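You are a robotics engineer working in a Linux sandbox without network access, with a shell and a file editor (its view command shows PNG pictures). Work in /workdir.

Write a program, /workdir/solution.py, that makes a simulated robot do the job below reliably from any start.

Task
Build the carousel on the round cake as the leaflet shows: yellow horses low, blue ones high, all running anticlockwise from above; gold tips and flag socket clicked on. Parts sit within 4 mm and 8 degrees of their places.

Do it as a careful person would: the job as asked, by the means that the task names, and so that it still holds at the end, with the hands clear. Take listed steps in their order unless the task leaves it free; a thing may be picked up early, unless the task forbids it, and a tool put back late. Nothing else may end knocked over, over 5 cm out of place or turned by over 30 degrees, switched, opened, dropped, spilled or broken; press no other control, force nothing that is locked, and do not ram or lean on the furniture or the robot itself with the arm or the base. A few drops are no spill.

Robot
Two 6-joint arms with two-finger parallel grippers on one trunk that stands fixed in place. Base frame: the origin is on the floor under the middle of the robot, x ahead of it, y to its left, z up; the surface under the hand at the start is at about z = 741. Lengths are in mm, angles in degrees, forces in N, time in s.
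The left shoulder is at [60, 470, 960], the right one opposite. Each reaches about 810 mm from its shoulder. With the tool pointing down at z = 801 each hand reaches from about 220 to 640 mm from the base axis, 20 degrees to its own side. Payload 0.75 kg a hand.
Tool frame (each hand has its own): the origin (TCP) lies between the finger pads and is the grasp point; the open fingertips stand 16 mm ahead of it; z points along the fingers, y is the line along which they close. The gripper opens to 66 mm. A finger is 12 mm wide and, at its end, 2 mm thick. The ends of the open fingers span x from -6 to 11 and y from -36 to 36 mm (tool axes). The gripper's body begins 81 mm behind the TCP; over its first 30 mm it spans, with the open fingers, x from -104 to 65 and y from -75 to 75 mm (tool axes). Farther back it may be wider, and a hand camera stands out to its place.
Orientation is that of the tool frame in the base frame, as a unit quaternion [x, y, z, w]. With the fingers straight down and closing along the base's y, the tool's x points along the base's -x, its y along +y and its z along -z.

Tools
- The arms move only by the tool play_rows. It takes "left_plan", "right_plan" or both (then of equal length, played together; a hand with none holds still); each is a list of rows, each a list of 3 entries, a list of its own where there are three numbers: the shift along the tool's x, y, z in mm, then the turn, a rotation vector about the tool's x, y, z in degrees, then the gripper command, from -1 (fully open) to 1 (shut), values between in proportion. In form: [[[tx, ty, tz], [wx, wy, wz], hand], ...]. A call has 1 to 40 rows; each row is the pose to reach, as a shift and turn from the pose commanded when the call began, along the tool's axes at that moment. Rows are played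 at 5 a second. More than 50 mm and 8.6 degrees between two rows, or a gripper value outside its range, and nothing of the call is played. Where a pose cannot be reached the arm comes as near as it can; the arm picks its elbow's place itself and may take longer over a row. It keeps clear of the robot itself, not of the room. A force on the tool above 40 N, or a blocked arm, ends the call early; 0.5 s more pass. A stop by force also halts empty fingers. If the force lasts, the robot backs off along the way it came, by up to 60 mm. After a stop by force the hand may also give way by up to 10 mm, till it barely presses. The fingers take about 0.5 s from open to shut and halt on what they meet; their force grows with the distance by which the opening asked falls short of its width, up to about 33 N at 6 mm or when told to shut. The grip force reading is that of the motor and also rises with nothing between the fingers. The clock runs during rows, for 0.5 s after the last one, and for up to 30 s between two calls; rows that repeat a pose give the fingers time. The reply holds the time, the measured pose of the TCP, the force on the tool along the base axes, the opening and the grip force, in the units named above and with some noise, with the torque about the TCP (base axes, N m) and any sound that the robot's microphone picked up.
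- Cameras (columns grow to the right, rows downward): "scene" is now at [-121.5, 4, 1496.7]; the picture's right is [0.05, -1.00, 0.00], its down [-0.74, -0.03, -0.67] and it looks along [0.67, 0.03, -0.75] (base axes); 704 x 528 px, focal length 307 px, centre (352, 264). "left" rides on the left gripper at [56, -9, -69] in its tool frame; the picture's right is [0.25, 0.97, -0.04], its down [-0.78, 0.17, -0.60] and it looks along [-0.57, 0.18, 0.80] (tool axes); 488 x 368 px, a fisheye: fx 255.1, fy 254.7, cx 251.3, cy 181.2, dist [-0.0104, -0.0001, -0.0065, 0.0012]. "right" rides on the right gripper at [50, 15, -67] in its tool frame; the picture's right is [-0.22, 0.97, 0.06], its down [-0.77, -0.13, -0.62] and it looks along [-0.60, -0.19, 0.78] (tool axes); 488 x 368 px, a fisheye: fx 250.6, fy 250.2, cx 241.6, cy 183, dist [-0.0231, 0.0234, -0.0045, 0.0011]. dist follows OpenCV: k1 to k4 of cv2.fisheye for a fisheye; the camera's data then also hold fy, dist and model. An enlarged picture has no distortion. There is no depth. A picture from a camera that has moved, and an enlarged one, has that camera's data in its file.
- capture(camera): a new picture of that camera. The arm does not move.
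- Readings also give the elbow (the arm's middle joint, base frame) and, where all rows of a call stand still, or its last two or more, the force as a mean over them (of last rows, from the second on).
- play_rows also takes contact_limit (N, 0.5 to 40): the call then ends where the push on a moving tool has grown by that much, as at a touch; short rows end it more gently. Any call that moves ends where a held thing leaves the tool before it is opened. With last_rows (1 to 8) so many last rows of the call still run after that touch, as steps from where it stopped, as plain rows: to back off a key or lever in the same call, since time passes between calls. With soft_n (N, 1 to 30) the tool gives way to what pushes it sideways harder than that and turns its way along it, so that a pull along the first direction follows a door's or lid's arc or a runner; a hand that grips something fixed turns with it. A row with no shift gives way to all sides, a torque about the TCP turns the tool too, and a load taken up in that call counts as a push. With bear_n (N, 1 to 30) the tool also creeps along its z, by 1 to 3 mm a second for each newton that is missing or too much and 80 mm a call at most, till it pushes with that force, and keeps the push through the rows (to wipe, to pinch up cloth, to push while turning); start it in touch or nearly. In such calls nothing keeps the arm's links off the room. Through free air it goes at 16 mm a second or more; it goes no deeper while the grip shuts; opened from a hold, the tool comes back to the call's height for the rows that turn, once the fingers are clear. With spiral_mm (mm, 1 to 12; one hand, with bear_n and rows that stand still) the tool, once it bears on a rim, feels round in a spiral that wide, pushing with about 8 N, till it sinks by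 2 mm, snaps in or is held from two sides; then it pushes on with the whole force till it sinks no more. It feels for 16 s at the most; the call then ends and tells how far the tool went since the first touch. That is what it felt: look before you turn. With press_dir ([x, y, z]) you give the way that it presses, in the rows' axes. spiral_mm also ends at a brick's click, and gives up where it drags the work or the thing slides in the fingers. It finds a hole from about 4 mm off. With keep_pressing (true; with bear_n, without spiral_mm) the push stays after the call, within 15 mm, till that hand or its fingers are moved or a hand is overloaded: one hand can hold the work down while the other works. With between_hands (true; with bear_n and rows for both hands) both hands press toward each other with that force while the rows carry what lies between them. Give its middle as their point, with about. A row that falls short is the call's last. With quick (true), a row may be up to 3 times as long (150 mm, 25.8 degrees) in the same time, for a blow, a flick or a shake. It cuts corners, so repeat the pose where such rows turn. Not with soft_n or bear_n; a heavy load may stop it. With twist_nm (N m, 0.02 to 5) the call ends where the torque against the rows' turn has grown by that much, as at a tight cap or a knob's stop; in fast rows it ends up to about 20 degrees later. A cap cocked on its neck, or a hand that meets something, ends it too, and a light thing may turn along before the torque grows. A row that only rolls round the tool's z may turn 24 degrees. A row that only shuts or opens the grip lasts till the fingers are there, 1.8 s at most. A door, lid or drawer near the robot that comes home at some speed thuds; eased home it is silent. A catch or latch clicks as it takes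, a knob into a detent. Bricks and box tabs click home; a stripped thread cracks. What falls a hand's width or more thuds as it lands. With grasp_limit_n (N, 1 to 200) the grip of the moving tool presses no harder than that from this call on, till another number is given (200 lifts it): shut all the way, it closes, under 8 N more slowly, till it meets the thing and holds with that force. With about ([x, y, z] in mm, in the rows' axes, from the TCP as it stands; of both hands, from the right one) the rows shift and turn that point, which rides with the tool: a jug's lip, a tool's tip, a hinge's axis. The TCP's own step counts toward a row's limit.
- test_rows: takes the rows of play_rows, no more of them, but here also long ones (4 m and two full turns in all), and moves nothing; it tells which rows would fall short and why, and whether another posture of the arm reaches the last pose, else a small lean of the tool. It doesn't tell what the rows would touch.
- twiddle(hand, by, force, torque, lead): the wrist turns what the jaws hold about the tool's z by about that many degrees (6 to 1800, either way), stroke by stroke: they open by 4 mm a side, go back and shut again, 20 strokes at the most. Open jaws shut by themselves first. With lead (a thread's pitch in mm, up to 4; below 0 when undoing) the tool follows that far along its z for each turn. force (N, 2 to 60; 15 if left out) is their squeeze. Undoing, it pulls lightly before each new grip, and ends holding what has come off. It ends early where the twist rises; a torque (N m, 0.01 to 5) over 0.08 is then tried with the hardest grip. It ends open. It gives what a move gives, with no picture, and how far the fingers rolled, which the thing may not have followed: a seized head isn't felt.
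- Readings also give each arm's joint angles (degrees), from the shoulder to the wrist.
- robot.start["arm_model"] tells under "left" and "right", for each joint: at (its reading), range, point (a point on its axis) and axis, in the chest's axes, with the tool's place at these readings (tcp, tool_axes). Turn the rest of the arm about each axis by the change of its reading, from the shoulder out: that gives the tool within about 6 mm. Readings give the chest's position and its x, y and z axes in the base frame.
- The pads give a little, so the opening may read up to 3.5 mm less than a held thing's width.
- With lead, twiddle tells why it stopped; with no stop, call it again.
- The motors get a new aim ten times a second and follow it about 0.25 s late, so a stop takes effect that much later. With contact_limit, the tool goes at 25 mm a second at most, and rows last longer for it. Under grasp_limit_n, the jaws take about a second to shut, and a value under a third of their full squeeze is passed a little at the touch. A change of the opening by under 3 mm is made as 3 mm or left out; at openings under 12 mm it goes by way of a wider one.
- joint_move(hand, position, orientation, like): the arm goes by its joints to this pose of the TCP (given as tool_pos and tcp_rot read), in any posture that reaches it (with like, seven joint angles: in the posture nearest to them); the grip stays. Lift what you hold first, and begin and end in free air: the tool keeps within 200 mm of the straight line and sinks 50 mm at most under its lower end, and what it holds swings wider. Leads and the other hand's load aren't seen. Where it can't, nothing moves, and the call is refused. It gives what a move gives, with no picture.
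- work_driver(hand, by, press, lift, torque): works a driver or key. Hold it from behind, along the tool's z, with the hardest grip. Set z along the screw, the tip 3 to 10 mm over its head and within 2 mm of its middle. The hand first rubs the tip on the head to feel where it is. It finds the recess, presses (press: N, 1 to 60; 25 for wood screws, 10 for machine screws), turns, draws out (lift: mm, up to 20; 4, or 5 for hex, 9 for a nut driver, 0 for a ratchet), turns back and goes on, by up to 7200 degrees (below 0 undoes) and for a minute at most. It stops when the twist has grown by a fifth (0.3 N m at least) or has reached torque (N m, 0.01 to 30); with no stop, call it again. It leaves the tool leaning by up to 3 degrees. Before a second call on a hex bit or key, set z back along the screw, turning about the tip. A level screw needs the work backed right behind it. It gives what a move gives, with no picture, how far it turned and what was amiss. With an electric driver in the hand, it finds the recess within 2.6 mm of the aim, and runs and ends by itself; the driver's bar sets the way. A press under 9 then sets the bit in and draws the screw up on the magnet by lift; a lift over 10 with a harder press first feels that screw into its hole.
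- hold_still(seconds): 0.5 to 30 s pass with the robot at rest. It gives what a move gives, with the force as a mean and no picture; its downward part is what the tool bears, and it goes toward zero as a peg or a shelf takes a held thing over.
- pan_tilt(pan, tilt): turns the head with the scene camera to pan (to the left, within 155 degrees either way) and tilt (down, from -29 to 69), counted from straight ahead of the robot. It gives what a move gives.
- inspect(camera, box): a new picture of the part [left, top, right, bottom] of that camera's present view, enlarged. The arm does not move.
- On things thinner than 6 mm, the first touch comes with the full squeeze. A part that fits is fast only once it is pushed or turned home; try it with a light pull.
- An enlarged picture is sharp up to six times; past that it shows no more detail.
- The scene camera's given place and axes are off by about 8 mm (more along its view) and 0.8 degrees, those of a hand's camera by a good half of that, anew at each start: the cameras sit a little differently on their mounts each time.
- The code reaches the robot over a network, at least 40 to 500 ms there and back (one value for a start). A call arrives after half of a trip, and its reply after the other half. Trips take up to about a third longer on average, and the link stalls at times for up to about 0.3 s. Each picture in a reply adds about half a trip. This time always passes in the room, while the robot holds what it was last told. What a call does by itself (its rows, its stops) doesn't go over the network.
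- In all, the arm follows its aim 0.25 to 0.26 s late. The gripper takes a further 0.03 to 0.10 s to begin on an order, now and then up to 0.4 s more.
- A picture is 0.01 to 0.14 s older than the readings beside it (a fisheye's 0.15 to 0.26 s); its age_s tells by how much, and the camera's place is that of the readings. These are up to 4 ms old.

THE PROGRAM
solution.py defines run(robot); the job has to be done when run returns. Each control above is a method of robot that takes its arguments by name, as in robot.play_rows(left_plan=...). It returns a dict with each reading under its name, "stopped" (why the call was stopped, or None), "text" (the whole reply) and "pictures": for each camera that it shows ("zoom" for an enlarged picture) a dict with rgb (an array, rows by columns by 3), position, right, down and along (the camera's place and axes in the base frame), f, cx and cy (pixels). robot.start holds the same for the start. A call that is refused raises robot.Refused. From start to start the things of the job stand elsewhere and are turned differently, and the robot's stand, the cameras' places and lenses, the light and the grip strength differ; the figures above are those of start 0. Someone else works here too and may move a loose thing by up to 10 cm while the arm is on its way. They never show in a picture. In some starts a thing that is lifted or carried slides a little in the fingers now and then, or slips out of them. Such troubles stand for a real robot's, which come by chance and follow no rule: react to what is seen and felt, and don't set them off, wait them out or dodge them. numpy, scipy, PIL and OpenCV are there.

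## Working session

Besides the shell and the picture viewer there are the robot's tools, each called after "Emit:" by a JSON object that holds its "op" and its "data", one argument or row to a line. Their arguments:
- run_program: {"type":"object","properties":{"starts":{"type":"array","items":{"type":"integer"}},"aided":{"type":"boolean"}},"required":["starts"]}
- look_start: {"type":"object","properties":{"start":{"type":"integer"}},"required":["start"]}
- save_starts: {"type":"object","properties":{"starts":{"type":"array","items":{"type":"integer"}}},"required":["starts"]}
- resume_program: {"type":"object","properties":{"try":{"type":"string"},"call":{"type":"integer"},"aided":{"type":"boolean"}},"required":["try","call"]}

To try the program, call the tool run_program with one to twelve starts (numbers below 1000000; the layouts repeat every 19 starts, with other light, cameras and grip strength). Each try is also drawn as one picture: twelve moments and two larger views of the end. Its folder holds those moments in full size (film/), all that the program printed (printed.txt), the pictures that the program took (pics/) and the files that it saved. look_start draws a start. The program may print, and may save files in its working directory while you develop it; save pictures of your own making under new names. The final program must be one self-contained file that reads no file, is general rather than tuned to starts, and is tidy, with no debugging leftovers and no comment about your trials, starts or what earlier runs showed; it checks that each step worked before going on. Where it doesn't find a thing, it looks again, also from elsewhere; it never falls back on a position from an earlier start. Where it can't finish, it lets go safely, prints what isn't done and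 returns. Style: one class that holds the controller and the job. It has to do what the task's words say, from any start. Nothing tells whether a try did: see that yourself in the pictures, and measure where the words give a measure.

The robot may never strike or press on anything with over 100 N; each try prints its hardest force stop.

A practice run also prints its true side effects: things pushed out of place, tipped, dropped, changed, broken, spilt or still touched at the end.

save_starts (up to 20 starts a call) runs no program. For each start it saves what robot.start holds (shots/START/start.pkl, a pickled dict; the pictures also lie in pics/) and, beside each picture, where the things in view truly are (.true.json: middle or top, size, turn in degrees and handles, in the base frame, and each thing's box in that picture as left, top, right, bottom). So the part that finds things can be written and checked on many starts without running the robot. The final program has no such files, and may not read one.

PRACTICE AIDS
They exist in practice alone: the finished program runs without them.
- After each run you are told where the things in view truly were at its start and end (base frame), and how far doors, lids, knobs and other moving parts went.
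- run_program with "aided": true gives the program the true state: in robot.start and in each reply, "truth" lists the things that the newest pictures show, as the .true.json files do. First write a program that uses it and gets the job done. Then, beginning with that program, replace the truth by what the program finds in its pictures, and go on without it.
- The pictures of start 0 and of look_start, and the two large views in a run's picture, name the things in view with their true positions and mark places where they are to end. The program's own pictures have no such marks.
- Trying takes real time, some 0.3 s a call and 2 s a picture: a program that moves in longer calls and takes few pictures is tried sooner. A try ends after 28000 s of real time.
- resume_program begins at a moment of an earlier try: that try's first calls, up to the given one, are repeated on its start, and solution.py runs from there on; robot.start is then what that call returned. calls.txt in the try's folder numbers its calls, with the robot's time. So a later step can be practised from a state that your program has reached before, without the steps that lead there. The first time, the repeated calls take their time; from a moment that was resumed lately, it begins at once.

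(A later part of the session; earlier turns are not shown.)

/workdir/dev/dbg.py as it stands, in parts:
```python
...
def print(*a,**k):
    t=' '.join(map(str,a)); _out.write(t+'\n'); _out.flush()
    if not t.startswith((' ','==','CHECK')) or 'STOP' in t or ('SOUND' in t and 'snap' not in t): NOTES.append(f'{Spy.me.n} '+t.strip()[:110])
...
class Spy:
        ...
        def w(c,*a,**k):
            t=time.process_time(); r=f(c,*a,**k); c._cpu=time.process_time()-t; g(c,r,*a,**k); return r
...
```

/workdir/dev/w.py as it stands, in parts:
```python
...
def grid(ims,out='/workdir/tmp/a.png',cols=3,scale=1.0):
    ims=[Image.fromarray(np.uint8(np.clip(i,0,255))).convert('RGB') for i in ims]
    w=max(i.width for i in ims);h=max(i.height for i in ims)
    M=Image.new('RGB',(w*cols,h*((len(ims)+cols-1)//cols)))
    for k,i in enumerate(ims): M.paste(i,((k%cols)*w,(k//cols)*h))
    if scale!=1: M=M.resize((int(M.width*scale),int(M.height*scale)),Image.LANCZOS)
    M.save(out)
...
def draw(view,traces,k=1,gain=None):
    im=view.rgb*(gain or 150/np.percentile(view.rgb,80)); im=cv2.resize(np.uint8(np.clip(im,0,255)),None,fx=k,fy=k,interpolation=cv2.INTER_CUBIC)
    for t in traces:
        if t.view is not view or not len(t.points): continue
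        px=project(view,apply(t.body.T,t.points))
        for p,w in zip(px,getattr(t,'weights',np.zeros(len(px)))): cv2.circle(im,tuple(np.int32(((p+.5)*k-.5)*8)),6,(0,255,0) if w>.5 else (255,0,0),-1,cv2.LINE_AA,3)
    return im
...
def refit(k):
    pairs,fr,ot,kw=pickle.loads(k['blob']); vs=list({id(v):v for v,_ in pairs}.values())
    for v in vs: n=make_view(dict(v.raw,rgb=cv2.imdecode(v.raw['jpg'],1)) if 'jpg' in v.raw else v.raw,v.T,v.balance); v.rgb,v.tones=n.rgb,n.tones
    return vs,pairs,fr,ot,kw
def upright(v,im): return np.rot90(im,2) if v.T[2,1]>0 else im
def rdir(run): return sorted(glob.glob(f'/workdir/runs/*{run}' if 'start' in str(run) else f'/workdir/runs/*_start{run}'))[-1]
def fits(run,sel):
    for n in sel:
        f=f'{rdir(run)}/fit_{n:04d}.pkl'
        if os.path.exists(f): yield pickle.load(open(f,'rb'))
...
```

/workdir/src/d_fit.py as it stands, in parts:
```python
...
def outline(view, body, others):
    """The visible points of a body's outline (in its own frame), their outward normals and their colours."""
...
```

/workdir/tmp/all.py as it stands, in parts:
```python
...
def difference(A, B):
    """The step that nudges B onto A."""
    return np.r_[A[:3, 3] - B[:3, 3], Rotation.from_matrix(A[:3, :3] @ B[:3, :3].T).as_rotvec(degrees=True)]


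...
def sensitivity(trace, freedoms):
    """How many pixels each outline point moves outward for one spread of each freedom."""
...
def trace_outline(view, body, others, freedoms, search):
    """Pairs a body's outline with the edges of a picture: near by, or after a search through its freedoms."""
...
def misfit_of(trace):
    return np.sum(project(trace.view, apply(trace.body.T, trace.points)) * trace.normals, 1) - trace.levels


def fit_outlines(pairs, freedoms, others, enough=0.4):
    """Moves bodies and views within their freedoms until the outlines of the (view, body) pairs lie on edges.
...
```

```bash
cd /workdir/dev; cat pl.py; cat w.py | head -60; cat k16.py
```

```text
from w import *
L=load(sys.argv[1]); a,b=int(sys.argv[2]),int(sys.argv[3])
for t,k in L:
    if t=='play' and a<=k['n']<=b: print(k['n'],k['h'][0],k['by'],tool_pose(k['h'],k['q'])[:3,3].round(1),(k['q']-k['cmd'][-1]-sag(k['h'],k['q'])).round(1),k['w'],k['F'], *( [k['q'].round()] if len(sys.argv)>4 else []))
import os; os.environ["OMP_NUM_THREADS"]=os.environ["OPENBLAS_NUM_THREADS"]="1"
import sys,glob,pickle,cv2,time
from PIL import Image
_s=''.join(open(f).read() for f in sorted(glob.glob('/workdir/src/[a-y]_*.py'))); open('/workdir/tmp/all.py','w').write(_s); exec(compile(_s,'/workdir/tmp/all.py','exec'))
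if os.path.exists('/workdir/tmp/a.png') and not os.environ.get('KEEP'):
    try: os.remove('/workdir/tmp/a.png')
    except OSError: pass
np.set_printoptions(precision=2,suppress=True,linewidth=200)
def load(run): return pickle.load(open(sorted(glob.glob(f'/workdir/runs/{run}/log.pkl'))[-1],'rb'))
def old(s): return load(('009' if s<29 else '010')+f'_start{s}')
def pic(r): return list(r['pictures'].values())[0]
def thing(r,name): return [t for t in r['truth'] if name in t['name']]
def grid(ims,out='/workdir/tmp/a.png',cols=3,scale=1.0):
    ims=[Image.fromarray(np.uint8(np.clip(i,0,255))).convert('RGB') for i in ims]
    w=max(i.width for i in ims);h=max(i.height for i in ims)
    M=Image.new('RGB',(w*cols,h*((len(ims)+cols-1)//cols)))
    for k,i in enumerate(ims): M.paste(i,((k%cols)*w,(k//cols)*h))
    if scale!=1: M=M.resize((int(M.width*scale),int(M.height*scale)),Image.LANCZOS)
    M.save(out)
def qread(r,h):
    q=np.delete(r[h+'_joint angles'],2)*JOINT_SIGN[h]
    T=pose(Rotation.from_quat(r[h+'_tcp_rot']).as_matrix(),r[h+'_tool_pos'])
    W=np.array([1/.3]*3+[1/.07]*3); J=jacobian(h,q)*W[:,None]
    return q+np.linalg.solve(J.T@J+np.eye(6)/.035**2,J.T@(W*difference(T,tool_pose(h,q))))
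def draw(view,traces,k=1,gain=None):
    im=view.rgb*(gain or 150/np.percentile(view.rgb,80)); im=cv2.resize(np.uint8(np.clip(im,0,255)),None,fx=k,fy=k,interpolation=cv2.INTER_CUBIC)
    for t in traces:
        if t.view is not view or not len(t.points): continue
        px=project(view,apply(t.body.T,t.points))
        for p,w in zip(px,getattr(t,'weights',np.zeros(len(px)))): cv2.circle(im,tuple(np.int32(((p+.5)*k-.5)*8)),6,(0,255,0) if w>.5 else (255,0,0),-1,cv2.LINE_AA,3)
    return im
def sdist(view,T,pieces,px,Tc=None):
    ds=[]
    for p in pieces:
        c=project(view,apply(T,p.points),Tc); l=cv2.convexHull(c.astype(np.float32),returnPoints=False)[:,0]
        n=unit((c[np.roll(l,-1)]-c[l])[:,::-1]*[1,-1]); ds.append((px@n.T-np.sum(n*c[l],1)).max(1))
    return np.min(ds,0)
def edge_px(t):
    px=project(t.view,apply(t.body.T,t.points)); return (px-misfit_of(t)[:,None]*t.normals)[t.weights>.5]
def plot(series,w=1400,h=170,tick=.5):
    im=np.full((h,w,3),255,np.uint8); lo=min(np.min(s) for s in series); hi=max(np.max(s) for s in series)+1e-6
    Y=lambda v:h-5-(np.array(v)-lo)/(hi-lo)*(h-10)
    for g in np.arange(np.ceil(lo/tick)*tick,hi,tick): im[int(Y(g))]=215; cv2.putText(im,f'{g:.1f}',(0,int(Y(g))),0,.35,(0,0,0))
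    for s,c in zip(series,[(0,0,0),(0,0,255),(255,90,90),(0,160,0)]):
        P=np.int32(np.c_[np.linspace(30,w-5,len(s)),Y(s)]); cv2.polylines(im,[P],False,c,1,cv2.LINE_AA)
        for p in P: cv2.circle(im,tuple(p),2,c,-1)
    im[-1]=0; return im
def rect(v,T,xs,zs,k,facing=True,y=0,tick=5,gain=None):
    if facing:
        e=apply(inv(T),v.T[:3,3]); T=T@turn('z',bearing(e)+90)
    X,Z=np.meshgrid(np.arange(xs[0],xs[1],1/k),np.arange(zs[1],zs[0],-1/k))
    im=sample(v.rgb,project(v,apply(T,np.dstack([X,0*X+y,Z])))); im=np.uint8(np.clip(im*(gain or 170/np.percentile(im,85)),0,255)); o=im.copy()
    for g in range(-200,200,tick):
        u=int(round((g-xs[0])*k)); w=int(round((zs[1]-g)*k))
        if 0<=u<im.shape[1]: o[::3,u]=(0,255,255); cv2.putText(o,str(g),(u+1,10),0,.35,(0,0,255))
        if 0<=w<im.shape[0]: o[w,::3]=(0,255,255); cv2.putText(o,str(g),(0,w-1),0,.35,(0,0,255))
    return o
def refit(k):
    pairs,fr,ot,kw=pickle.loads(k['blob']); vs=list({id(v):v for v,_ in pairs}.values())
    for v in vs: n=make_view(dict(v.raw,rgb=cv2.imdecode(v.raw['jpg'],1)) if 'jpg' in v.raw else v.raw,v.T,v.balance); v.rgb,v.tones=n.rgb,n.tones
from w import *
seen=set()
for d in sorted(glob.glob('/workdir/runs/0[23]*_start*'))[::-1]:
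    run=d.split('/')[-1]; s=int(run.split('start')[1])%19
    if s in seen or not states(run): continue
    c=state(run,states(run)[-1])
    if len(c.seats)<20 or not c.seats[13].part: continue
    seen.add(s); c.storeys=c.seats[:13],c.seats[13:]; o=[]
    for a in c.arms: a.held=None
    for seat in c.seats[9:13]:
        for e in (7,-7):
            T0=seat.part.T; seat.part.T=seat.T@turn('z',e)
            try:
                f=c.choose_fork(seat); a=f.arm
                for b in c.arms: b.q=PARKED; b.opening=23
                ok=c.route(a,c.reading_for(a,c.fork_at(f,seat.part.T,60))) is not None
                o.append('%s%.0f%s'%(a.hand[0],f.cost,'' if ok else '!'))
            except RuntimeError: o.append('NONE')
            seat.part.T=T0
    print(run,c.cake.T[:2,3].round(),' '.join(o),flush=True)
```

```bash
cd /workdir/dev; cat sm.py; python pl.py 040_start62 556 590; python sm.py 0.9 4 040_start62:563,568,571,574
```

```text
# several runs: sm.py scale cols run:calls ...
from w import *
ims=[]
for a in sys.argv[3:]:
    run,sel=a.split(':')
    for k in fits(run,eval('['+sel+']')):
        vs,pairs,fr,ot,kw=refit(k); tr=fit_outlines(pairs,fr,ot,**kw)[0]; print(run,k['n'],[(getattr(t.body,'kind','?'),t.count,round(float(t.quality),2)) for t in tr])
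        for v in vs:
            im=np.ascontiguousarray(upright(v,draw(v,tr))); im=cv2.resize(im,(488,488*im.shape[0]//im.shape[1])); cv2.putText(im,f"{run} {k['n']}",(5,20),0,.7,(255,0,255),2); ims.append(im)
grid(ims,cols=int(sys.argv[2]),scale=float(sys.argv[1]))
556 r glide [ 261.7   36.  1006.3] [-0.  -0.6 -0.1  0.4  0.5 -0.6] 65.7 [-1.3, -12.7, -2.0]
557 l glide [399.9  69.6 982.8] [-0.2  0.2 -0.7  0.1  0.4  0.5] 12.3 [7.0, -7.2, 3.9]
560 l step [402.2  70.3 965.5] [-0.4 -0.9 -0.2  0.2 -0.2 -0.5] 12.3 [-0.3, -1.3, 2.9]
561 l step [403.8  71.  964.8] [-0.2 -0.6  0.3  0.   0.  -0.2] 12.3 [-11.0, 12.0, -3.2]
564 l step [397.6  68.9 966.2] [ 0.2  1.1 -0.9  0.2  0.3  0.3] 12.3 [11.9, -13.2, 0.5]
565 l step [398.4  70.4 965.9] [-0.2  0.8 -0.3  0.2 -0.1  0.1] 12.3 [10.3, -13.7, 0.8]
566 l step [397.6  69.9 966.2] [ 0.2 -0.7  0.6  0.2 -0.2  0.1] 12.3 [-8.7, 12.5, -4.0]
569 l step [398.5  69.1 957. ] [-0.3 -0.9 -0.4  0.3 -0.2 -0.1] 12.3 [3.9, -5.3, 7.2]
572 l step [398.3  68.8 948. ] [-0.5 -0.9 -0.7  0.2 -0.1 -0.3] 12.3 [4.3, -5.5, 8.5]
575 l step [398.7  68.4 978.7] [0.  1.  0.1 0.1 0.2 0.3] 12.3 [-0.4, 0.7, -5.9]
576 l glide [ 244.   470.4 1118.9] [-0.4  0.3 -0.4  0.1 -0.2 -0.3] 12.3 [3.9, -2.0, 4.6]
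578 r glide [ 243.4 -469.7 1118.4] [ 0.2  0.2 -0.5  0.1 -0.2  0.1] 65.7 [4.9, 2.1, 5.0]
583 l glide [360.  -74.4 806.6] [-0.1 -0.9 -0.2 -0.  -0.3  0.2] 12.3 [1.9, -3.0, 3.4]
585 l step [361.5 -73.9 799.7] [-0.1 -0.9  0.8  0.1 -0.5 -0. ] 12.3 [-7.5, 17.1, 1.9]
586 l step [361.8 -75.4 785.4] [-0.2 -0.9 -0.2  0.1 -0.2  0.1] 12.3 [1.5, -2.2, 2.9]
587 l step [361.5 -74.6 776.8] [-0.1 -1.2 -0.3  0.2 -0.1  0.3] 12.3 [-1.2, 2.3, 5.5]
588 l open_to [359.9 -71.8 770.2] [-0.1 -0.6 -0.3  0.   0.3  0.3] 22.2 [-4.9, 9.9, 3.6]
589 l step [359.5 -72.6 821. ] [ 0.1  0.8  0.6 -0.2 -0.4  0.1] 22.2 [0.3, -0.5, -5.0]
590 l glide [ 243.   469.4 1119.1] [-0.6  0.2 -0.4  0.3 -0.1 -0.4] 22.2 [4.4, -1.1, 4.6]
040_start62 563 [('yellow horse', 169, 0.94), ('yellow horse', 237, 0.92), ('pole', 27, 0.58), ('pole', 114, 0.95)]
040_start62 568 [('yellow horse', 170, 0.93), ('yellow horse', 234, 0.93), ('pole', 26, 0.56), ('pole', 115, 0.83)]
040_start62 571 [('yellow horse', 183, 0.92), ('yellow horse', 242, 0.87), ('pole', 10, 0.0), ('pole', 95, 0.96)]
040_start62 574 [('yellow horse', 102, 0.65)]
```

View /workdir/tmp/a.png

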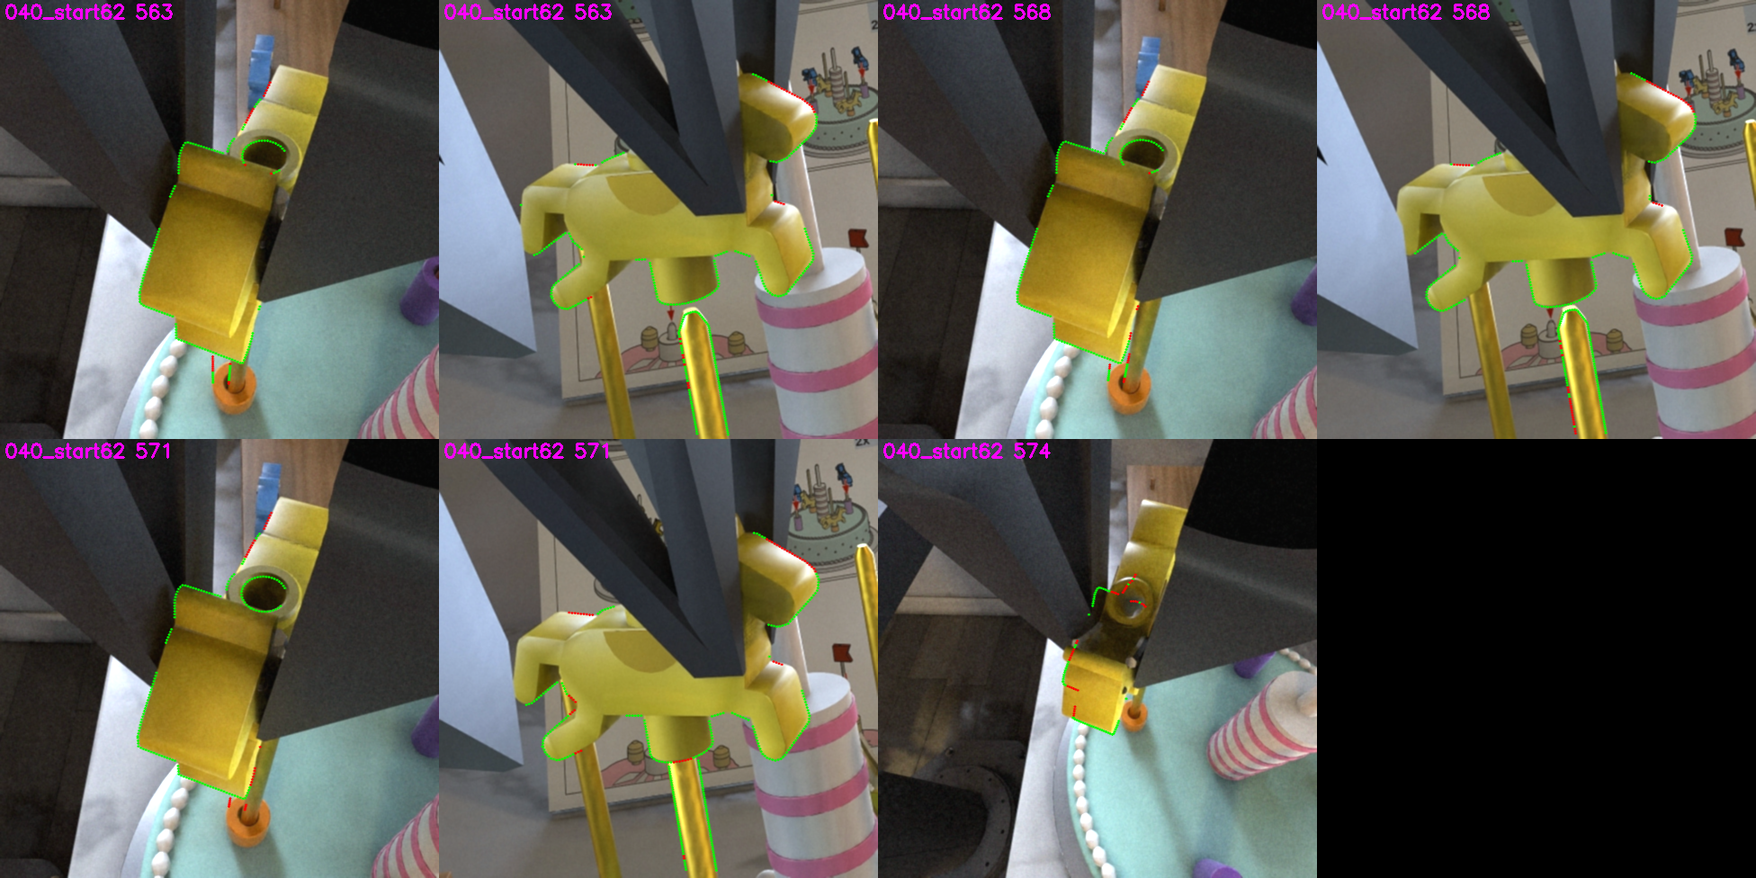

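```bash
cd /workdir; cat src/d_fit.py; sed -n 60,100p dev/w.py
```

```text
# ---------------------------------------------------------------- fitting shapes to the outlines in pictures

# Hue (the bearing of the first two tones), its spread, and the saturations at which a colour begins and is certain.
HUES = {"gold": (-82, 17, 0.25, 1.0), "yellow": (-84, 8, 0.2, 0.9), "orange": (-60, 6, 0.35, 1.1), "wood": (-62, 6, 0.08, 0.4),
        "red": (-12, 8, 0.3, 0.9), "pink": (24, 10, 0.08, 0.45), "purple": (57, 8, 0.15, 0.55), "blue": (140, 8, 0.1, 0.45)}
NEIGHBOUR_HUES = {"gold": "orange", "orange": "gold"}
NEAREST_SIGHT = 25


def share_of(colour, tones):
    """From 0 to 1: how surely these tones are of that colour."""
    hue, spread, begins, certain = HUES[colour]
    c, s = np.cos(np.radians(hue)), np.sin(np.radians(hue))
    along, across = c * tones[..., 0] + s * tones[..., 1], c * tones[..., 1] - s * tones[..., 0]
    tint = along - 2.5 * np.maximum(abs(across) - 0.08 - np.radians(spread) * along, 0)
    if colour == "pink":  # Glaring light bleaches it.
        tint = tint * np.interp(tones[..., 2], (5.35, 5.52), (1, 3))
    return np.clip((tint - begins) / (certain - begins), 0, 1)


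def crossed(piece, eye, points, margin, beyond):
    """Which lines from the eye to the points (or on past them) run through the piece, grown by the margin."""
    height = piece.planes[:, :3] @ eye + piece.planes[:, 3] - margin
    slope = (points - eye) @ piece.planes[:, :3].T + 1e-9
    t = -height / slope
    enters, leaves = np.where(slope < 0, t, 0).max(1), np.where(slope > 0, t, np.inf).min(1)
    return np.maximum(enters, NEAREST_SIGHT / norm(points - eye, axis=1)) < np.minimum(leaves, np.inf if beyond else 1)


def hidden(eye, points, bodies, margin=0.7):
    covered = np.zeros(len(points), bool)
    for body in bodies:
        back = inv(body.T)
        for piece in body.pieces:
            if piece.planes is not None:
                covered |= crossed(piece, apply(back, eye), apply(back, points), margin, False)
    return covered


def outline(view, body, others):
    """The visible points of a body's outline (in its own frame), their outward normals and their colours."""
    eye = apply(inv(body.T), view.T[:3, 3])
    spacing = np.clip(0.6 * view.f / norm(eye), 2.5, 6)
    found = []
    for piece in body.pieces:
        corners = project(view, apply(body.T, piece.points))
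        loop = cv2.convexHull(corners.astype(np.float32), returnPoints=False)[:, 0]
        sides = corners[np.roll(loop, -1)] - corners[loop]
        ends = np.r_[0, np.cumsum(norm(sides, axis=1) + 1e-6)]
        side, t = np.divmod(np.interp(np.arange(0, ends[-1], spacing), ends, np.arange(len(ends))), 1)
        side = side.astype(int)
        points = piece.points[loop[side]] * (1 - t[:, None]) + piece.points[np.roll(loop, -1)[side]] * t[:, None]
        seen = in_picture(view, project(view, apply(body.T, points)), 4)
        is_bore = piece.planes is None
        if is_bore:
            seen &= unit(eye - points)[:, 2] > 0.2
        for other in body.pieces:
            if other is not piece and other.planes is not None:
                seen[seen] = ~crossed(other, eye, points[seen], -0.7 if is_bore else 0.3, not is_bore)
        found.append((points[seen], unit(sides[side[seen], ::-1] * [1, -1]), np.full(seen.sum(), piece.colour)))
    points, normals, colours = (np.concatenate(column) for column in zip(*found))
    places = apply(body.T, points)
    # The body's foot shows against what it stands on.
    places[:, 2] = np.maximum(places[:, 2], min(apply(body.T, piece.points)[:, 2].min() for piece in body.pieces) + 1.5)
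    seen = ~hidden(view.T[:3, 3], places, without(others, body))
    return points[seen], normals[seen], colours[seen]


def edge_scores(view, pixels, normals, colours, reach, depths):
    """Along each normal, from -reach to reach: how much each pixel looks like the edge, and the bare gradient.

    The colours are compared at so many pixels from the edge, on either side."""
    lines = pixels[:, None] + np.arange(-reach - 10, reach + 11)[:, None] * normals[:, None]
    rgb = np.mean([sample(view.rgb, lines + k * normals[:, None, ::-1] * [1, -1]) for k in (-1.2, 0, 1.2)], 0)
    gradient = norm(np.gradient(rgb, axis=1) / ndimage.maximum_filter1d(rgb, 9, axis=1), axis=2)[:, 10:-10]
    tones = tones_of(ndimage.uniform_filter1d(rgb, 3, axis=1))
    fits = np.zeros_like(gradient)
    for colour, depth in product(set(colours), depths):
        mine = colours == colour
        a, b = tones[mine, 10 - depth:-10 - depth], tones[mine, 10 + depth:depth - 10]
        if colour in ("dark", "glossy"):
            fit = np.maximum((b[..., 2] - a[..., 2]) / 0.3, 0.7 * (colour == "glossy"))
        elif colour in HUES:
            fit = (share_of(colour, a) - share_of(colour, b)) / 0.25
        else:
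            fit = np.clip(2 - norm(a[..., :2], axis=2) / 0.25, 0, 1) * np.clip(0.8 + a[..., 2] - b[..., 2], 0.75, 1)
            if colour == "striped":
                fit = np.maximum(fit, (share_of("pink", a) - share_of("pink", b)) / 0.25)
        fits[mine] = np.maximum(fits[mine], np.clip(fit, 0, 1) if depth == depths[0] else np.clip(fit, 0.22, 0.6))
    return fits * gradient ** 2 / (gradient ** 2 + 0.06 ** 2), gradient


def freedom(things, pivot, mm, degrees):
    """The things may be off, all together, by about so much along and about the pivot's axes."""
    return Record(things=things, pivot=pivot, spread=np.r_[np.broadcast_to(mm, 3), np.broadcast_to(degrees, 3)])


def sensitivity(trace, freedoms):
    """How many pixels each outline point moves outward for one spread of each freedom."""
    view = trace.view
    world = apply(trace.body.T, trace.points)
    X = apply(inv(view.T), world)
    pull = np.c_[trace.normals, -np.sum(trace.normals * X[:, :2], 1) / X[:, 2]] * view.f / X[:, 2:] @ view.T[:3, :3].T
    columns = []
    for free in freedoms:
        sign = any(thing is trace.body for thing in free.things) - any(thing is view for thing in free.things)
        axes = free.pivot[:3, :3]
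        columns.append(sign * free.spread * np.c_[pull @ axes, np.radians(np.cross(world - free.pivot[:3, 3], pull)) @ axes])
    return np.hstack(columns)


def best_displacement(scores, J):
    """Searches, coarse to fine, for the motion of the outline that lays it best on the scored edges."""
    rng = np.random.default_rng(0)
    U, size, _ = np.linalg.svd(J, full_matrices=False)
    # The few points that alone tell of a motion, like the end of a rod, are heard more often.
    leverage = U ** 2 @ (size > 5) + 1 / len(U)
    chosen = np.searchsorted(np.cumsum(leverage), (np.arange(160) + 0.5) / 160 * leverage.sum())
    modes, scores = (U * size)[chosen, :6], scores[chosen]
    reach, rows = scores.shape[1] // 2, np.arange(len(scores))
    best, root = np.zeros(6), 1.3 * np.eye(6)
    for count in (3000, 1500, 800, 500, 400, 400):
        blur = max(0.8, 0.22 * np.sqrt(np.mean(np.sum((modes @ root) ** 2, 1))))
        field = ndimage.gaussian_filter1d(ndimage.maximum_filter1d(scores, 2 * int(blur) + 1, axis=1), blur, axis=1)
        field[:, [0, -1]] = 0
        tries = best + np.r_[np.zeros((1, 6)), rng.standard_normal((count, 6))] @ root.T
        columns = np.clip(np.rint(tries @ modes.T).astype(int) + reach, 0, 2 * reach)
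        elite = tries[np.argsort(0.004 * np.sum(tries ** 2, 1) - field[rows, columns].mean(1))[:30]]
        best, root = elite[0], np.linalg.cholesky(1.3 * np.cov(elite.T) + 1e-6 * np.eye(6))
    return (U * size)[:, :6] @ best


def trace_outline(view, body, others, freedoms, search):
    """Pairs a body's outline with the edges of a picture: near by, or after a search through its freedoms."""
    points, normals, colours = outline(view, body, others)
    trace = Record(view=view, body=body, points=points, normals=normals, count=len(points), weights=np.zeros(len(points)), quality=0.0)
    if len(points) < 12:
        return trace
    pixels = project(view, apply(body.T, points))
    pixels_per_mm = view.f / np.mean(apply(inv(view.T) @ body.T, points)[:, 2])
    trace.noise = np.hypot(0.35, 0.08 * pixels_per_mm)
    window = 1.2 + 1.5 * trace.noise
    J = sensitivity(trace, freedoms) if search else np.zeros((1, 1))
    reach = int(min(3 * norm(J, axis=1).max() + 2 * window + 2, 160))
    scores, gradient = edge_scores(view, pixels, normals, colours, reach, [2] + [depth for depth in (5, 9) if depth < 1.5 * pixels_per_mm])
    expected = best_displacement(scores, J) if search else np.zeros(len(points))
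    scores = scores * (gradient == ndimage.maximum_filter1d(gradient, 3, axis=1))
    scores = scores * np.exp(-0.5 * ((np.arange(-reach, reach + 1) - expected[:, None]) / window) ** 2)
    edge = np.clip(np.argmax(scores * np.sqrt(gradient), 1), 1, 2 * reach - 1)
    trace.weights = np.clip(scores[np.arange(len(edge)), edge] / 0.25 - 0.4, 0, 1)
    trace.levels = np.sum(pixels * normals, 1) + edge - reach + crest(gradient, edge)
    trace.quality = trace.weights.mean()
    return trace


def misfit_of(trace):
    return np.sum(project(trace.view, apply(trace.body.T, trace.points)) * trace.normals, 1) - trace.levels


def fit_outlines(pairs, freedoms, others, enough=0.4):
    """Moves bodies and views within their freedoms until the outlines of the (view, body) pairs lie on edges.

    Gives the traces, each with its quality from 0 to 1, and the covariance of the freedoms in spreads."""
    origins = [(thing, thing.T) for free in freedoms for thing in free.things]
    x = np.zeros(6 * len(freedoms))
    for search in (True, False, False):
        traces = [trace_outline(view, body, others, freedoms, search) for view, body in pairs]
        for tolerance in (100, 4, 2) if search else (2, 1.5):
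            information, slope = np.eye(len(x)), x.copy()
            for trace in traces:
                if trace.quality > enough:
                    misfit, J = misfit_of(trace), sensitivity(trace, freedoms)
                    weights = trace.weights / (1 + (misfit / (tolerance * trace.noise)) ** 2)
                    weights = weights / trace.noise ** 2 / max(1, trace.count / 40)
                    # The whole outline may be seen a little too wide or too narrow.
                    weighted = J * weights[:, None] - np.outer(weights, weights @ J) / (weights.sum() + 2 / trace.noise ** 2)
                    information += weighted.T @ J
                    slope += weighted.T @ misfit
            x -= np.linalg.solve(information, slope)
            for thing, T in origins:
                thing.T = T
            for free, step in zip(freedoms, x.reshape(-1, 6)):
                for thing in free.things:
                    thing.T = free.pivot @ nudged(np.eye(4), step * free.spread) @ inv(free.pivot) @ thing.T
    return traces, inv(information)


def silhouette(view, body, shade):
    """The body painted into an empty picture; shade(piece) gives each piece's value."""
    image = np.zeros(view.size[::-1], np.float32)
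    for piece in body.pieces:
        corners = cv2.convexHull(np.float32(project(view, apply(body.T, piece.points))))
        cv2.fillConvexPoly(image, np.int32(np.clip(corners, -1e4, 1e4) * 8), float(shade(piece)), shift=3)
    return image


def best_overlay(view, share, body, colour, reach):
    """The shift in pixels at which the painted body is most like the map of a colour, and how like it is."""
    support = cv2.dilate(silhouette(view, body, lambda piece: 1), np.ones((9, 9), np.uint8))
    x, y, width, height = cv2.boundingRect(np.uint8(support))
    if min(width, height) < 10:
        return 0.0, np.zeros(2)
    painted = silhouette(view, body, lambda piece: {colour: 1, "striped": 0.4, "dark": 0.6}.get(piece.colour, 0))
    weights = support[y:y + height, x:x + width] / support.sum()
    painted = painted[y:y + height, x:x + width] - np.sum(painted * support) / support.sum()
    window = np.pad(share, reach)[y:y + height + 2 * reach, x:x + width + 2 * reach]
    both, mean, square = (cv2.matchTemplate(a, b, cv2.TM_CCORR)
                          for a, b in ((window, weights * painted), (window, weights), (window ** 2, weights)))
    likeness = both / np.sqrt(np.sum(weights * painted ** 2) * (square - mean ** 2 + 0.02) + 1e-9)
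    _, best, _, place = cv2.minMaxLoc(likeness)
    return best, np.array(place) - reach

    for v in vs: n=make_view(dict(v.raw,rgb=cv2.imdecode(v.raw['jpg'],1)) if 'jpg' in v.raw else v.raw,v.T,v.balance); v.rgb,v.tones=n.rgb,n.tones
    return vs,pairs,fr,ot,kw
def upright(v,im): return np.rot90(im,2) if v.T[2,1]>0 else im
def rdir(run): return sorted(glob.glob(f'/workdir/runs/*{run}' if 'start' in str(run) else f'/workdir/runs/*_start{run}'))[-1]
def fits(run,sel):
    for n in sel:
        f=f'{rdir(run)}/fit_{n:04d}.pkl'
        if os.path.exists(f): yield pickle.load(open(f,'rb'))
def load(run): return pickle.load(open(rdir(run)+'/log.pkl','rb'))
def state(run,n):
    c=Carousel.__new__(Carousel); c.__dict__.update(pickle.load(open(f'{rdir(run)}/state_{n}.pkl','rb'))); return c
import json
def P(f):
    j=json.load(open(f+'.json')); j['rgb']=np.array(Image.open(f+'.png').convert('RGB')); return j
def zooms(run):
    d=rdir(run); ns=[int(l.split()[0]) for l in open(d+'/calls.txt') if 'inspect' in l]
    fs=sorted(glob.glob(d+'/pics/*_zoom.png'),key=lambda f:int(f.split('/')[-1].split('_')[0])); return dict(zip(ns[-len(fs):],[f[:-4] for f in fs]))
def states(run): return sorted(int(f.split('_')[-1][:-4]) for f in glob.glob(rdir(run)+'/state_*'))
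```

```bash
cd /workdir/dev; cat > k17.py <<'EOF'
from w import *
ims=[]
for k in fits('040_start62',[559,563,568]):
    vs,pairs,fr,ot,kw=refit(k)
    t0=[trace_outline(v,b,ot,fr,False) for v,b in pairs]; T0=[v.T.copy() for v in vs]; G0=pairs[-1][1].T.copy()
    a=upright(vs[0],draw(vs[0],t0,2))
    ts=[trace_outline(v,b,ot,fr,True) for v,b in pairs]
    print(k['n'],[(t.count,round(float(t.quality),2)) for t in ts], 'px sigma',norm(sensitivity(ts[2],fr),axis=1).mean(), vs[0].f, (misfit_of(ts[2])).round(0))
    tr=fit_outlines(pairs,fr,ot,**kw)[0]
    print([difference(v.T,T).round(1) for v,T in zip(vs,T0)],difference(pairs[-1][1].T,G0).round(1))
    ims+=[a,upright(vs[0],draw(vs[0],tr,2))]
grid(ims[:2],cols=2,scale=.8)
EOF
python k17.py; grep -n "^==\|end\|CHECK" ../runs/040_start62/debug.txt | sed -n 1,36p | cut -c1-160
```

```text
559 [(169, 0.92), (253, 0.9), (48, 0.76), (98, 0.99)] px sigma 5.72522389233152 574.3 [-3. -3. -3. -2. -7. -4. -5.  5. -5. -2.  3.  3.  3. -6. -5. -5. -5. -5. -5. -5. -4. -4. -4. -4. -4. -4. -4. -3. -3. -3. -3. -3. -3. -3. -2. -2. -2. -2. -2. -2. -8.  1.  1.  1.  2.  3.  2. 10.]
[array([-0. ,  0.5,  0.5,  0. , -0.1, -0. ]), array([ 0.5, -0.3, -0.2, -0. , -0. , -0.1])] [-0.4 -0.1 -0.1 -0.4  0.8  0. ]
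563 [(170, 0.94), (237, 0.92), (21, 0.72), (116, 0.98)] px sigma 4.443915334345537 575.6 [-15. -15. -15. -14. -13. -12. -11. -10.  -8.  -5.  -4.  17.  16.  16.  16.  15.  15.  15.  15.  15. -16.]
[array([ 2. ,  0.1, -1.4,  0. , -0.5,  0.1]), array([ 2.2,  1. , -1.9, -0. , -0.1, -0.2])] [-0.4 -0.   0.5  0.4 -1.  -0. ]
568 [(169, 0.92), (234, 0.92), (29, 0.65), (115, 0.86)] px sigma 4.754719430398601 576.3 [-1. -1. -0.  0.  1.  1.  3.  4.  6.  8.  5.  5.  5.  6.  6.  7.  7.  1.  2.  2.  1.  1.  1.  1.  1. -5. -5. -5. 22.]
[array([ 0.2, -0.3,  0.2, -0.1,  0. , -0.1]), array([ 0.4, -0.3, -0.5, -0.1, -0.1, -0. ])] [-0.2  0.2  0.   0.3  0.2 -0. ]
5:CHECKPOINT ready 106 173.9
7:== 113 column right cost 1.5 tilt 44 at [ 501. -198.  751.] cpu 0.8
14:  end 146 [ 0.3  0.1 -1.7  0.4 -0.5  0. ] [1. 1.] ([467.0, 72.0, 873.0], 0, 22.0, [781.0, 965.0])
15:CHECKPOINT column 146 241.3
17:== 154 pole left cost 1.6 tilt 44 at [633. 353. 750.] cpu 5.0
25:  end 189 [ 0.1  0.   0.6 -0.4 -0.2 -0. ] [1. 1.] ([527.0, 55.0, 854.0], 0, 161.0, [781.0, 927.0])
26:CHECKPOINT pole 189 322.1
28:== 196 pole left cost 1.6 tilt 44 at [638. 296. 750.] cpu 4.4
35:  end 226 [ 0.  -0.   0.3  0.   0.   0. ] [1. 1.] ([449.0, 12.0, 854.0], 0, -47.0, [781.0, 927.0])
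36:CHECKPOINT pole 226 395.7
38:== 233 pole left cost 1.6 tilt 44 at [628. 411. 750.] cpu 2.9
45:  end 263 [ 0.2  0.5  0.2  1.5 -0.5  0. ] [1.  0.9] ([485.0, 131.0, 854.0], 1, -118.0, [781.0, 927.0])
46:CHECKPOINT pole 263 464.9
48:== 270 pole left cost 1.6 tilt 44 at [623. 469. 750.] cpu 1.6
56:  end 307 [-0.2  0.3  0.9  1.3  0.5 -0. ] [1.  0.8] ([407.0, 89.0, 854.0], 1, 120.0, [781.0, 927.0])
57:CHECKPOINT pole 307 543.9
59:== 314 short spacer left cost 2.1 tilt 38 at [558. 363. 770.] cpu 2.0
66:  end 346 [ 0.3  0.2  0.1  1.2  0.4 -0. ] [0.  0.8] ([528.0, 55.0, 822.0], 0, 84.0, [815.0, 829.0])
67:CHECKPOINT short spacer 346 622.8
69:== 353 tall spacer left cost 1.8 tilt 50 at [565. 450. 770.] cpu 1.8
76:  end 385 [-0.6 -0.1  0.5 -0.   0.6  0. ] [1. 1.] ([449.0, 11.0, 832.0], 0, 65.0, [815.0, 848.0])
77:CHECKPOINT tall spacer 385 705.3
79:== 392 tall spacer left cost 1.9 tilt 38 at [564. 276. 770.] cpu 0.8
86:  end 424 [ 0.2 -0.3 -0.   0.3  0.4 -0. ] [1. 1.] ([485.0, 132.0, 832.0], 0, 104.0, [815.0, 848.0])
87:CHECKPOINT tall spacer 424 782.6
89:== 431 short spacer left cost 2.3 tilt 38 at [534. 414. 770.] cpu 1.2
96:  end 467 [0.2 0.2 0.7 0.1 0.1 0. ] [1. 0.] ([406.0, 90.0, 822.0], 0, -103.0, [815.0, 829.0])
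97:CHECKPOINT short spacer 467 872.6
99:== 474 yellow horse left cost 2.6 tilt 25 at [497. 294. 770.] cpu 5.4
106:== 499 yellow horse right cost 2.2 tilt 55 at [375. -64. 745.] cpu 0.7
114:  end 536 [ 0.3 -0.4 -0.6 -0.9 -1.2 -3.2] [0.9 0.7] ([526.0, 53.0, 852.0], 0, 73.0, [829.0, 874.0])
115:CHECKPOINT yellow horse 536 1025.6
117:== 543 yellow horse left cost 4.4 tilt 0 at [410. 411. 770.] cpu 0.4
136:== 595 yellow horse right cost 6.5 tilt 50 at [357. -60. 769.] cpu 8.2
142:== 605 yellow horse left cost 6.4 tilt 60 at [376. -67. 769.] cpu 0.4
149:  end 635 [-0.4 -0.   1.7  0.1  0.4 -0.6] [0.5 0.9] ([407.0, 90.0, 852.0], 0, -107.0, [829.0, 874.0])
```

View /workdir/tmp/a.png

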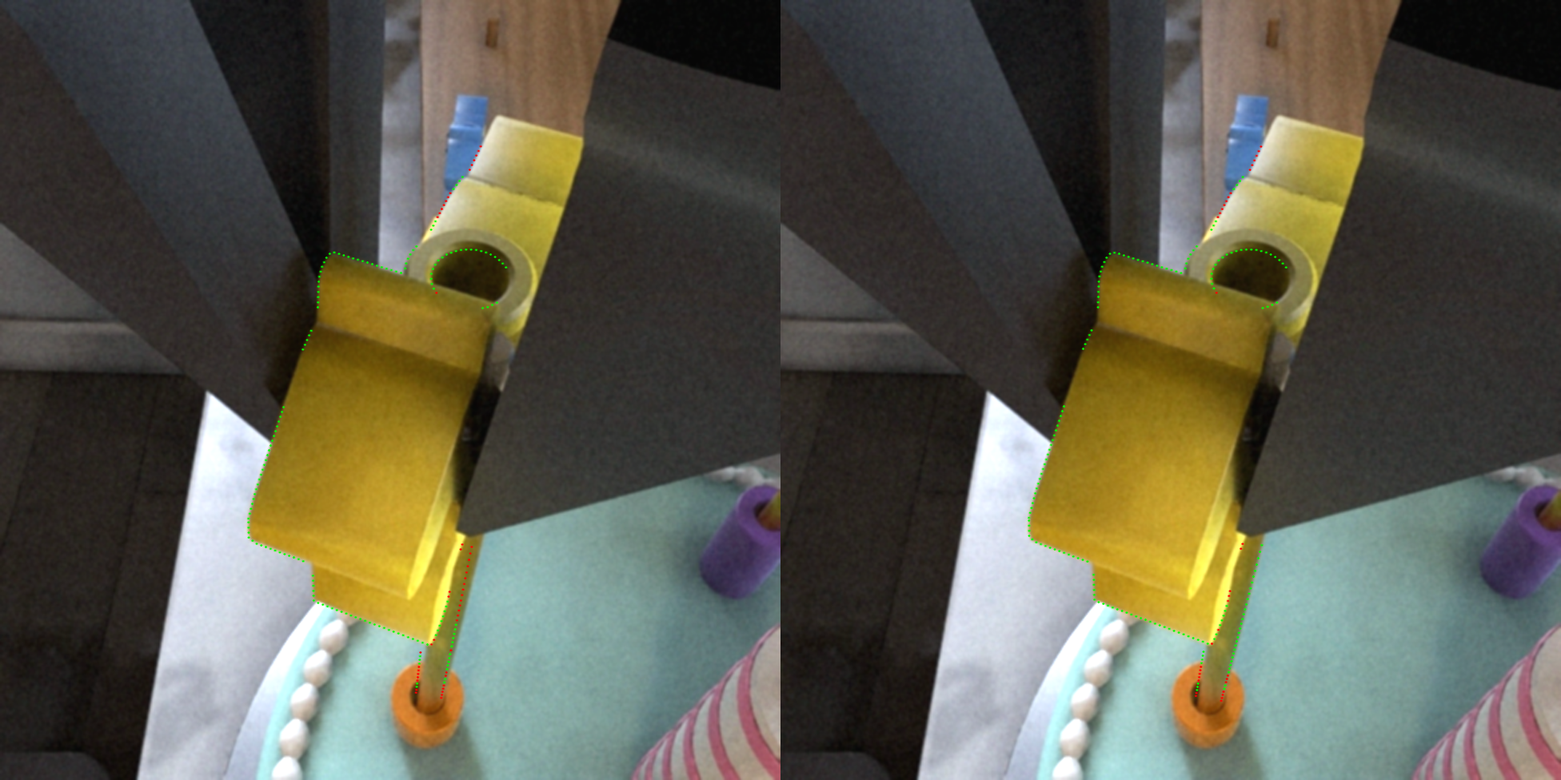

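```bash
cd /workdir/dev; cat > k18.py <<'EOF'
from w import *
import w,re
src=open('/workdir/src/d_fit.py').read()
a=src.index('def best_displacement'); b=src.index('def trace_outline')
code=src[a:b].replace('0.004 *','PR(len(J)) *').replace('    return (U','    global LAST; LAST=norm(best)\n    return (U')
exec(code,w.__dict__)
for run in sys.argv[1:]:
    ns=[int(l.split()[1]) for l in open(rdir(run)+'/debug.txt') if l.startswith('  j')]
    tot=small=0
    for k in fits(run,ns):
        vs,pairs,fr,ot,kw=refit(k)
        for i,(v,b) in enumerate(pairs):
            n=len(outline(v,b,ot)[0]); tot+=1
            if 12<=n<70:
                small+=1; o=[]
                for PR in (lambda n:.004,lambda n:max(.004,.4/n)):
                    w.PR=PR; t=trace_outline(v,b,ot,fr,True); o.append((w.LAST,t.quality))
                if o[0][0]>2.5 or abs(o[0][0]-o[1][0])>.8: print(run,k['n'],getattr(pairs[0][1],'kind'),getattr(b,'kind','hole'),'view',i%len(vs),n,np.round(o,2).ravel(),flush=True)
    print(run,tot,small)
EOF
(python k18.py 040_start62 040_start63 040_start64 040_start65 > ../tmp/o1.txt &  python k18.py 040_start43 040_start44 040_start104 040_start68 > ../tmp/o2.txt; wait); cat ../tmp/o1.txt ../tmp/o2.txt
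```

```text
040_start62 563 yellow horse pole view 0 21 [4.19 0.72 0.47 0.49]
040_start62 568 yellow horse pole view 0 29 [2.84 0.65 1.45 0.62]
040_start62 799 tip tip view 1 64 [1.9  0.92 1.01 0.92]
040_start62 830 tip tip view 0 56 [1.08 0.91 0.15 0.9 ]
040_start62 837 tip pole view 0 29 [2.67 1.   1.16 1.  ]
040_start62 895 tip tip view 1 66 [2.66 0.96 2.61 0.96]
040_start62 942 tip tip view 1 52 [1.46 0.89 0.48 0.89]
040_start62 328 76
040_start63 497 short spacer short spacer view 0 68 [2.94 0.68 2.57 0.69]
040_start63 870 tip tip view 1 53 [1.51 1.   0.61 1.  ]
040_start63 873 tip tip view 1 52 [1.69 0.93 0.47 0.93]
040_start63 969 tip tip view 0 69 [3.4  0.97 3.34 0.97]
040_start63 969 tip tip view 1 48 [3.8  0.84 2.47 0.78]
040_start63 969 tip pole view 0 63 [1.32 0.98 2.15 0.99]
040_start63 1017 tip tip view 1 55 [1.56 0.89 0.42 0.89]
040_start63 1023 tip pole view 1 48 [2.38 1.   0.16 1.  ]
040_start63 1059 socket column view 1 46 [2.92 0.41 0.07 0.85]
040_start63 1065 socket column view 1 56 [3.11 0.56 0.43 0.66]
040_start63 1072 socket column view 0 29 [1.14 0.96 0.31 0.96]
040_start63 1072 socket column view 1 44 [5.39 0.62 0.56 0.8 ]
040_start63 362 89
040_start64 257 pole hole view 2 30 [1.07 0.87 0.   0.87]
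040_start64 690 canopy column view 2 45 [2.18 0.98 1.25 0.99]
040_start64 706 canopy column view 0 16 [1.09 1.   0.25 1.  ]
040_start64 706 canopy column view 2 26 [2.08 1.   1.02 0.97]
040_start64 735 tip pole view 1 56 [2.72 0.97 1.01 0.97]
040_start64 740 tip pole view 0 49 [1.24 1.   0.26 1.  ]
040_start64 740 tip pole view 1 56 [2.29 1.   0.52 1.  ]
040_start64 743 tip pole view 0 18 [2.47 1.   1.42 1.  ]
040_start64 779 tip tip view 1 45 [1.85 0.92 0.96 0.93]
040_start64 779 tip pole view 0 64 [2.36 1.   0.69 1.  ]
040_start64 782 tip pole view 0 51 [1.62 1.   0.53 1.  ]
040_start64 785 tip pole view 0 20 [3.35 1.   1.2  1.  ]
040_start64 842 tip pole view 1 55 [2.87 0.8  1.6  0.8 ]
040_start64 888 tip pole view 0 14 [2.26 1.   0.09 1.  ]
040_start64 322 108
040_start65 225 pole hole view 1 66 [1.71 1.   0.64 1.  ]
040_start65 444 short spacer short spacer view 0 58 [4.99 0.93 1.03 0.74]
040_start65 447 short spacer short spacer view 0 59 [2.82 0.91 2.6  0.9 ]
040_start65 532 yellow horse pole view 0 62 [1.86 1.   0.16 1.  ]
040_start65 887 tip tip view 1 47 [1.6  0.92 0.66 0.92]
040_start65 887 tip pole view 0 63 [1.7  0.89 0.69 0.9 ]
040_start65 948 tip tip view 0 68 [3.13 0.96 2.37 0.94]
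040_start65 998 tip pole view 0 52 [1.05 0.87 0.24 0.87]
040_start65 1046 tip pole view 0 39 [2.01 1.   0.43 1.  ]
040_start65 1049 tip pole view 0 14 [2.38 1.   0.19 1.  ]
040_start65 354 100
040_start43 616 blue horse pole view 0 65 [2.87 1.   0.66 1.  ]
040_start43 713 canopy column view 2 35 [1.02 1.   0.   1.  ]
040_start43 724 canopy column view 2 39 [1.36 0.99 0.   0.99]
040_start43 769 tip tip view 1 45 [1.75 0.99 0.72 0.99]
040_start43 772 tip pole view 0 40 [1.53 1.   0.34 1.  ]
040_start43 804 tip tip view 1 43 [2.35 0.87 1.54 0.87]
040_start43 877 tip pole view 0 31 [2.66 1.   1.65 1.  ]
040_start43 916 tip pole view 0 68 [1.39 1.   0.43 1.  ]
040_start43 919 tip tip view 1 65 [1.94 0.96 0.61 0.97]
040_start43 953 socket column view 1 69 [1.65 0.93 0.4  0.9 ]
040_start43 318 85
040_start44 211 pole hole view 2 36 [1.12 1.   0.   1.  ]
040_start44 447 short spacer short spacer view 1 49 [1.46 0.83 0.4  0.81]
040_start44 670 blue horse pole view 0 59 [2.63 1.   2.62 1.  ]
040_start44 673 blue horse pole view 0 63 [2.8  1.   0.23 1.  ]
040_start44 732 blue horse pole view 0 53 [2.56 0.99 2.11 0.99]
040_start44 736 blue horse pole view 0 56 [1.99 1.   0.38 1.  ]
040_start44 741 blue horse pole view 0 59 [2.11 0.99 0.35 0.99]
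040_start44 912 tip tip view 1 50 [2.42 0.9  0.89 0.89]
040_start44 960 tip pole view 0 56 [1.52 0.85 0.41 0.84]
040_start44 998 tip tip view 1 52 [2.11 0.95 0.37 0.86]
040_start44 1037 tip tip view 0 67 [2.13 0.76 1.27 0.85]
040_start44 350 81
040_start104 181 pole hole view 2 12 [3.11 0.31 0.5  0.27]
040_start104 263 pole hole view 0 68 [1.6  1.   0.57 1.  ]
040_start104 591 blue horse pole view 0 56 [2.77 1.   0.23 1.  ]
040_start104 729 tip pole view 1 67 [1.8  0.99 0.82 0.99]
040_start104 736 tip pole view 0 62 [2.02 0.82 1.15 0.83]
040_start104 775 tip pole view 1 68 [2.7  0.96 1.02 0.91]
040_start104 788 tip tip view 1 49 [1.52 0.87 0.68 0.9 ]
040_start104 841 tip pole view 0 49 [2.47 0.99 0.49 1.  ]
040_start104 880 tip pole view 0 65 [1.26 0.9  0.37 0.9 ]
040_start104 328 93
040_start68 140 column hole view 2 15 [2.65 0.68 1.71 0.65]
040_start68 247 pole hole view 2 26 [1.11 1.   0.   1.  ]
040_start68 287 pole pole view 2 68 [0.57 1.   2.19 1.  ]
040_start68 560 yellow horse pole view 0 62 [1.87 1.   0.31 1.  ]
040_start68 567 yellow horse pole view 0 65 [2.04 1.   0.21 1.  ]
040_start68 795 canopy column view 2 34 [1.92 0.97 0.85 0.97]
040_start68 830 tip tip view 1 61 [1.46 1.   0.61 0.99]
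040_start68 836 tip tip view 1 61 [1.75 0.94 0.61 0.93]
040_start68 840 tip pole view 0 33 [1.27 0.98 0.38 0.98]
040_start68 843 tip tip view 1 63 [2.02 0.93 0.82 0.94]
040_start68 888 tip pole view 0 16 [1.33 0.94 0.45 0.94]
040_start68 888 tip pole view 1 37 [3.81 0.91 2.45 0.91]
040_start68 962 tip tip view 0 67 [4.27 0.96 3.26 0.97]
040_start68 966 tip tip view 0 66 [2.73 0.92 2.69 0.92]
040_start68 376 133
```

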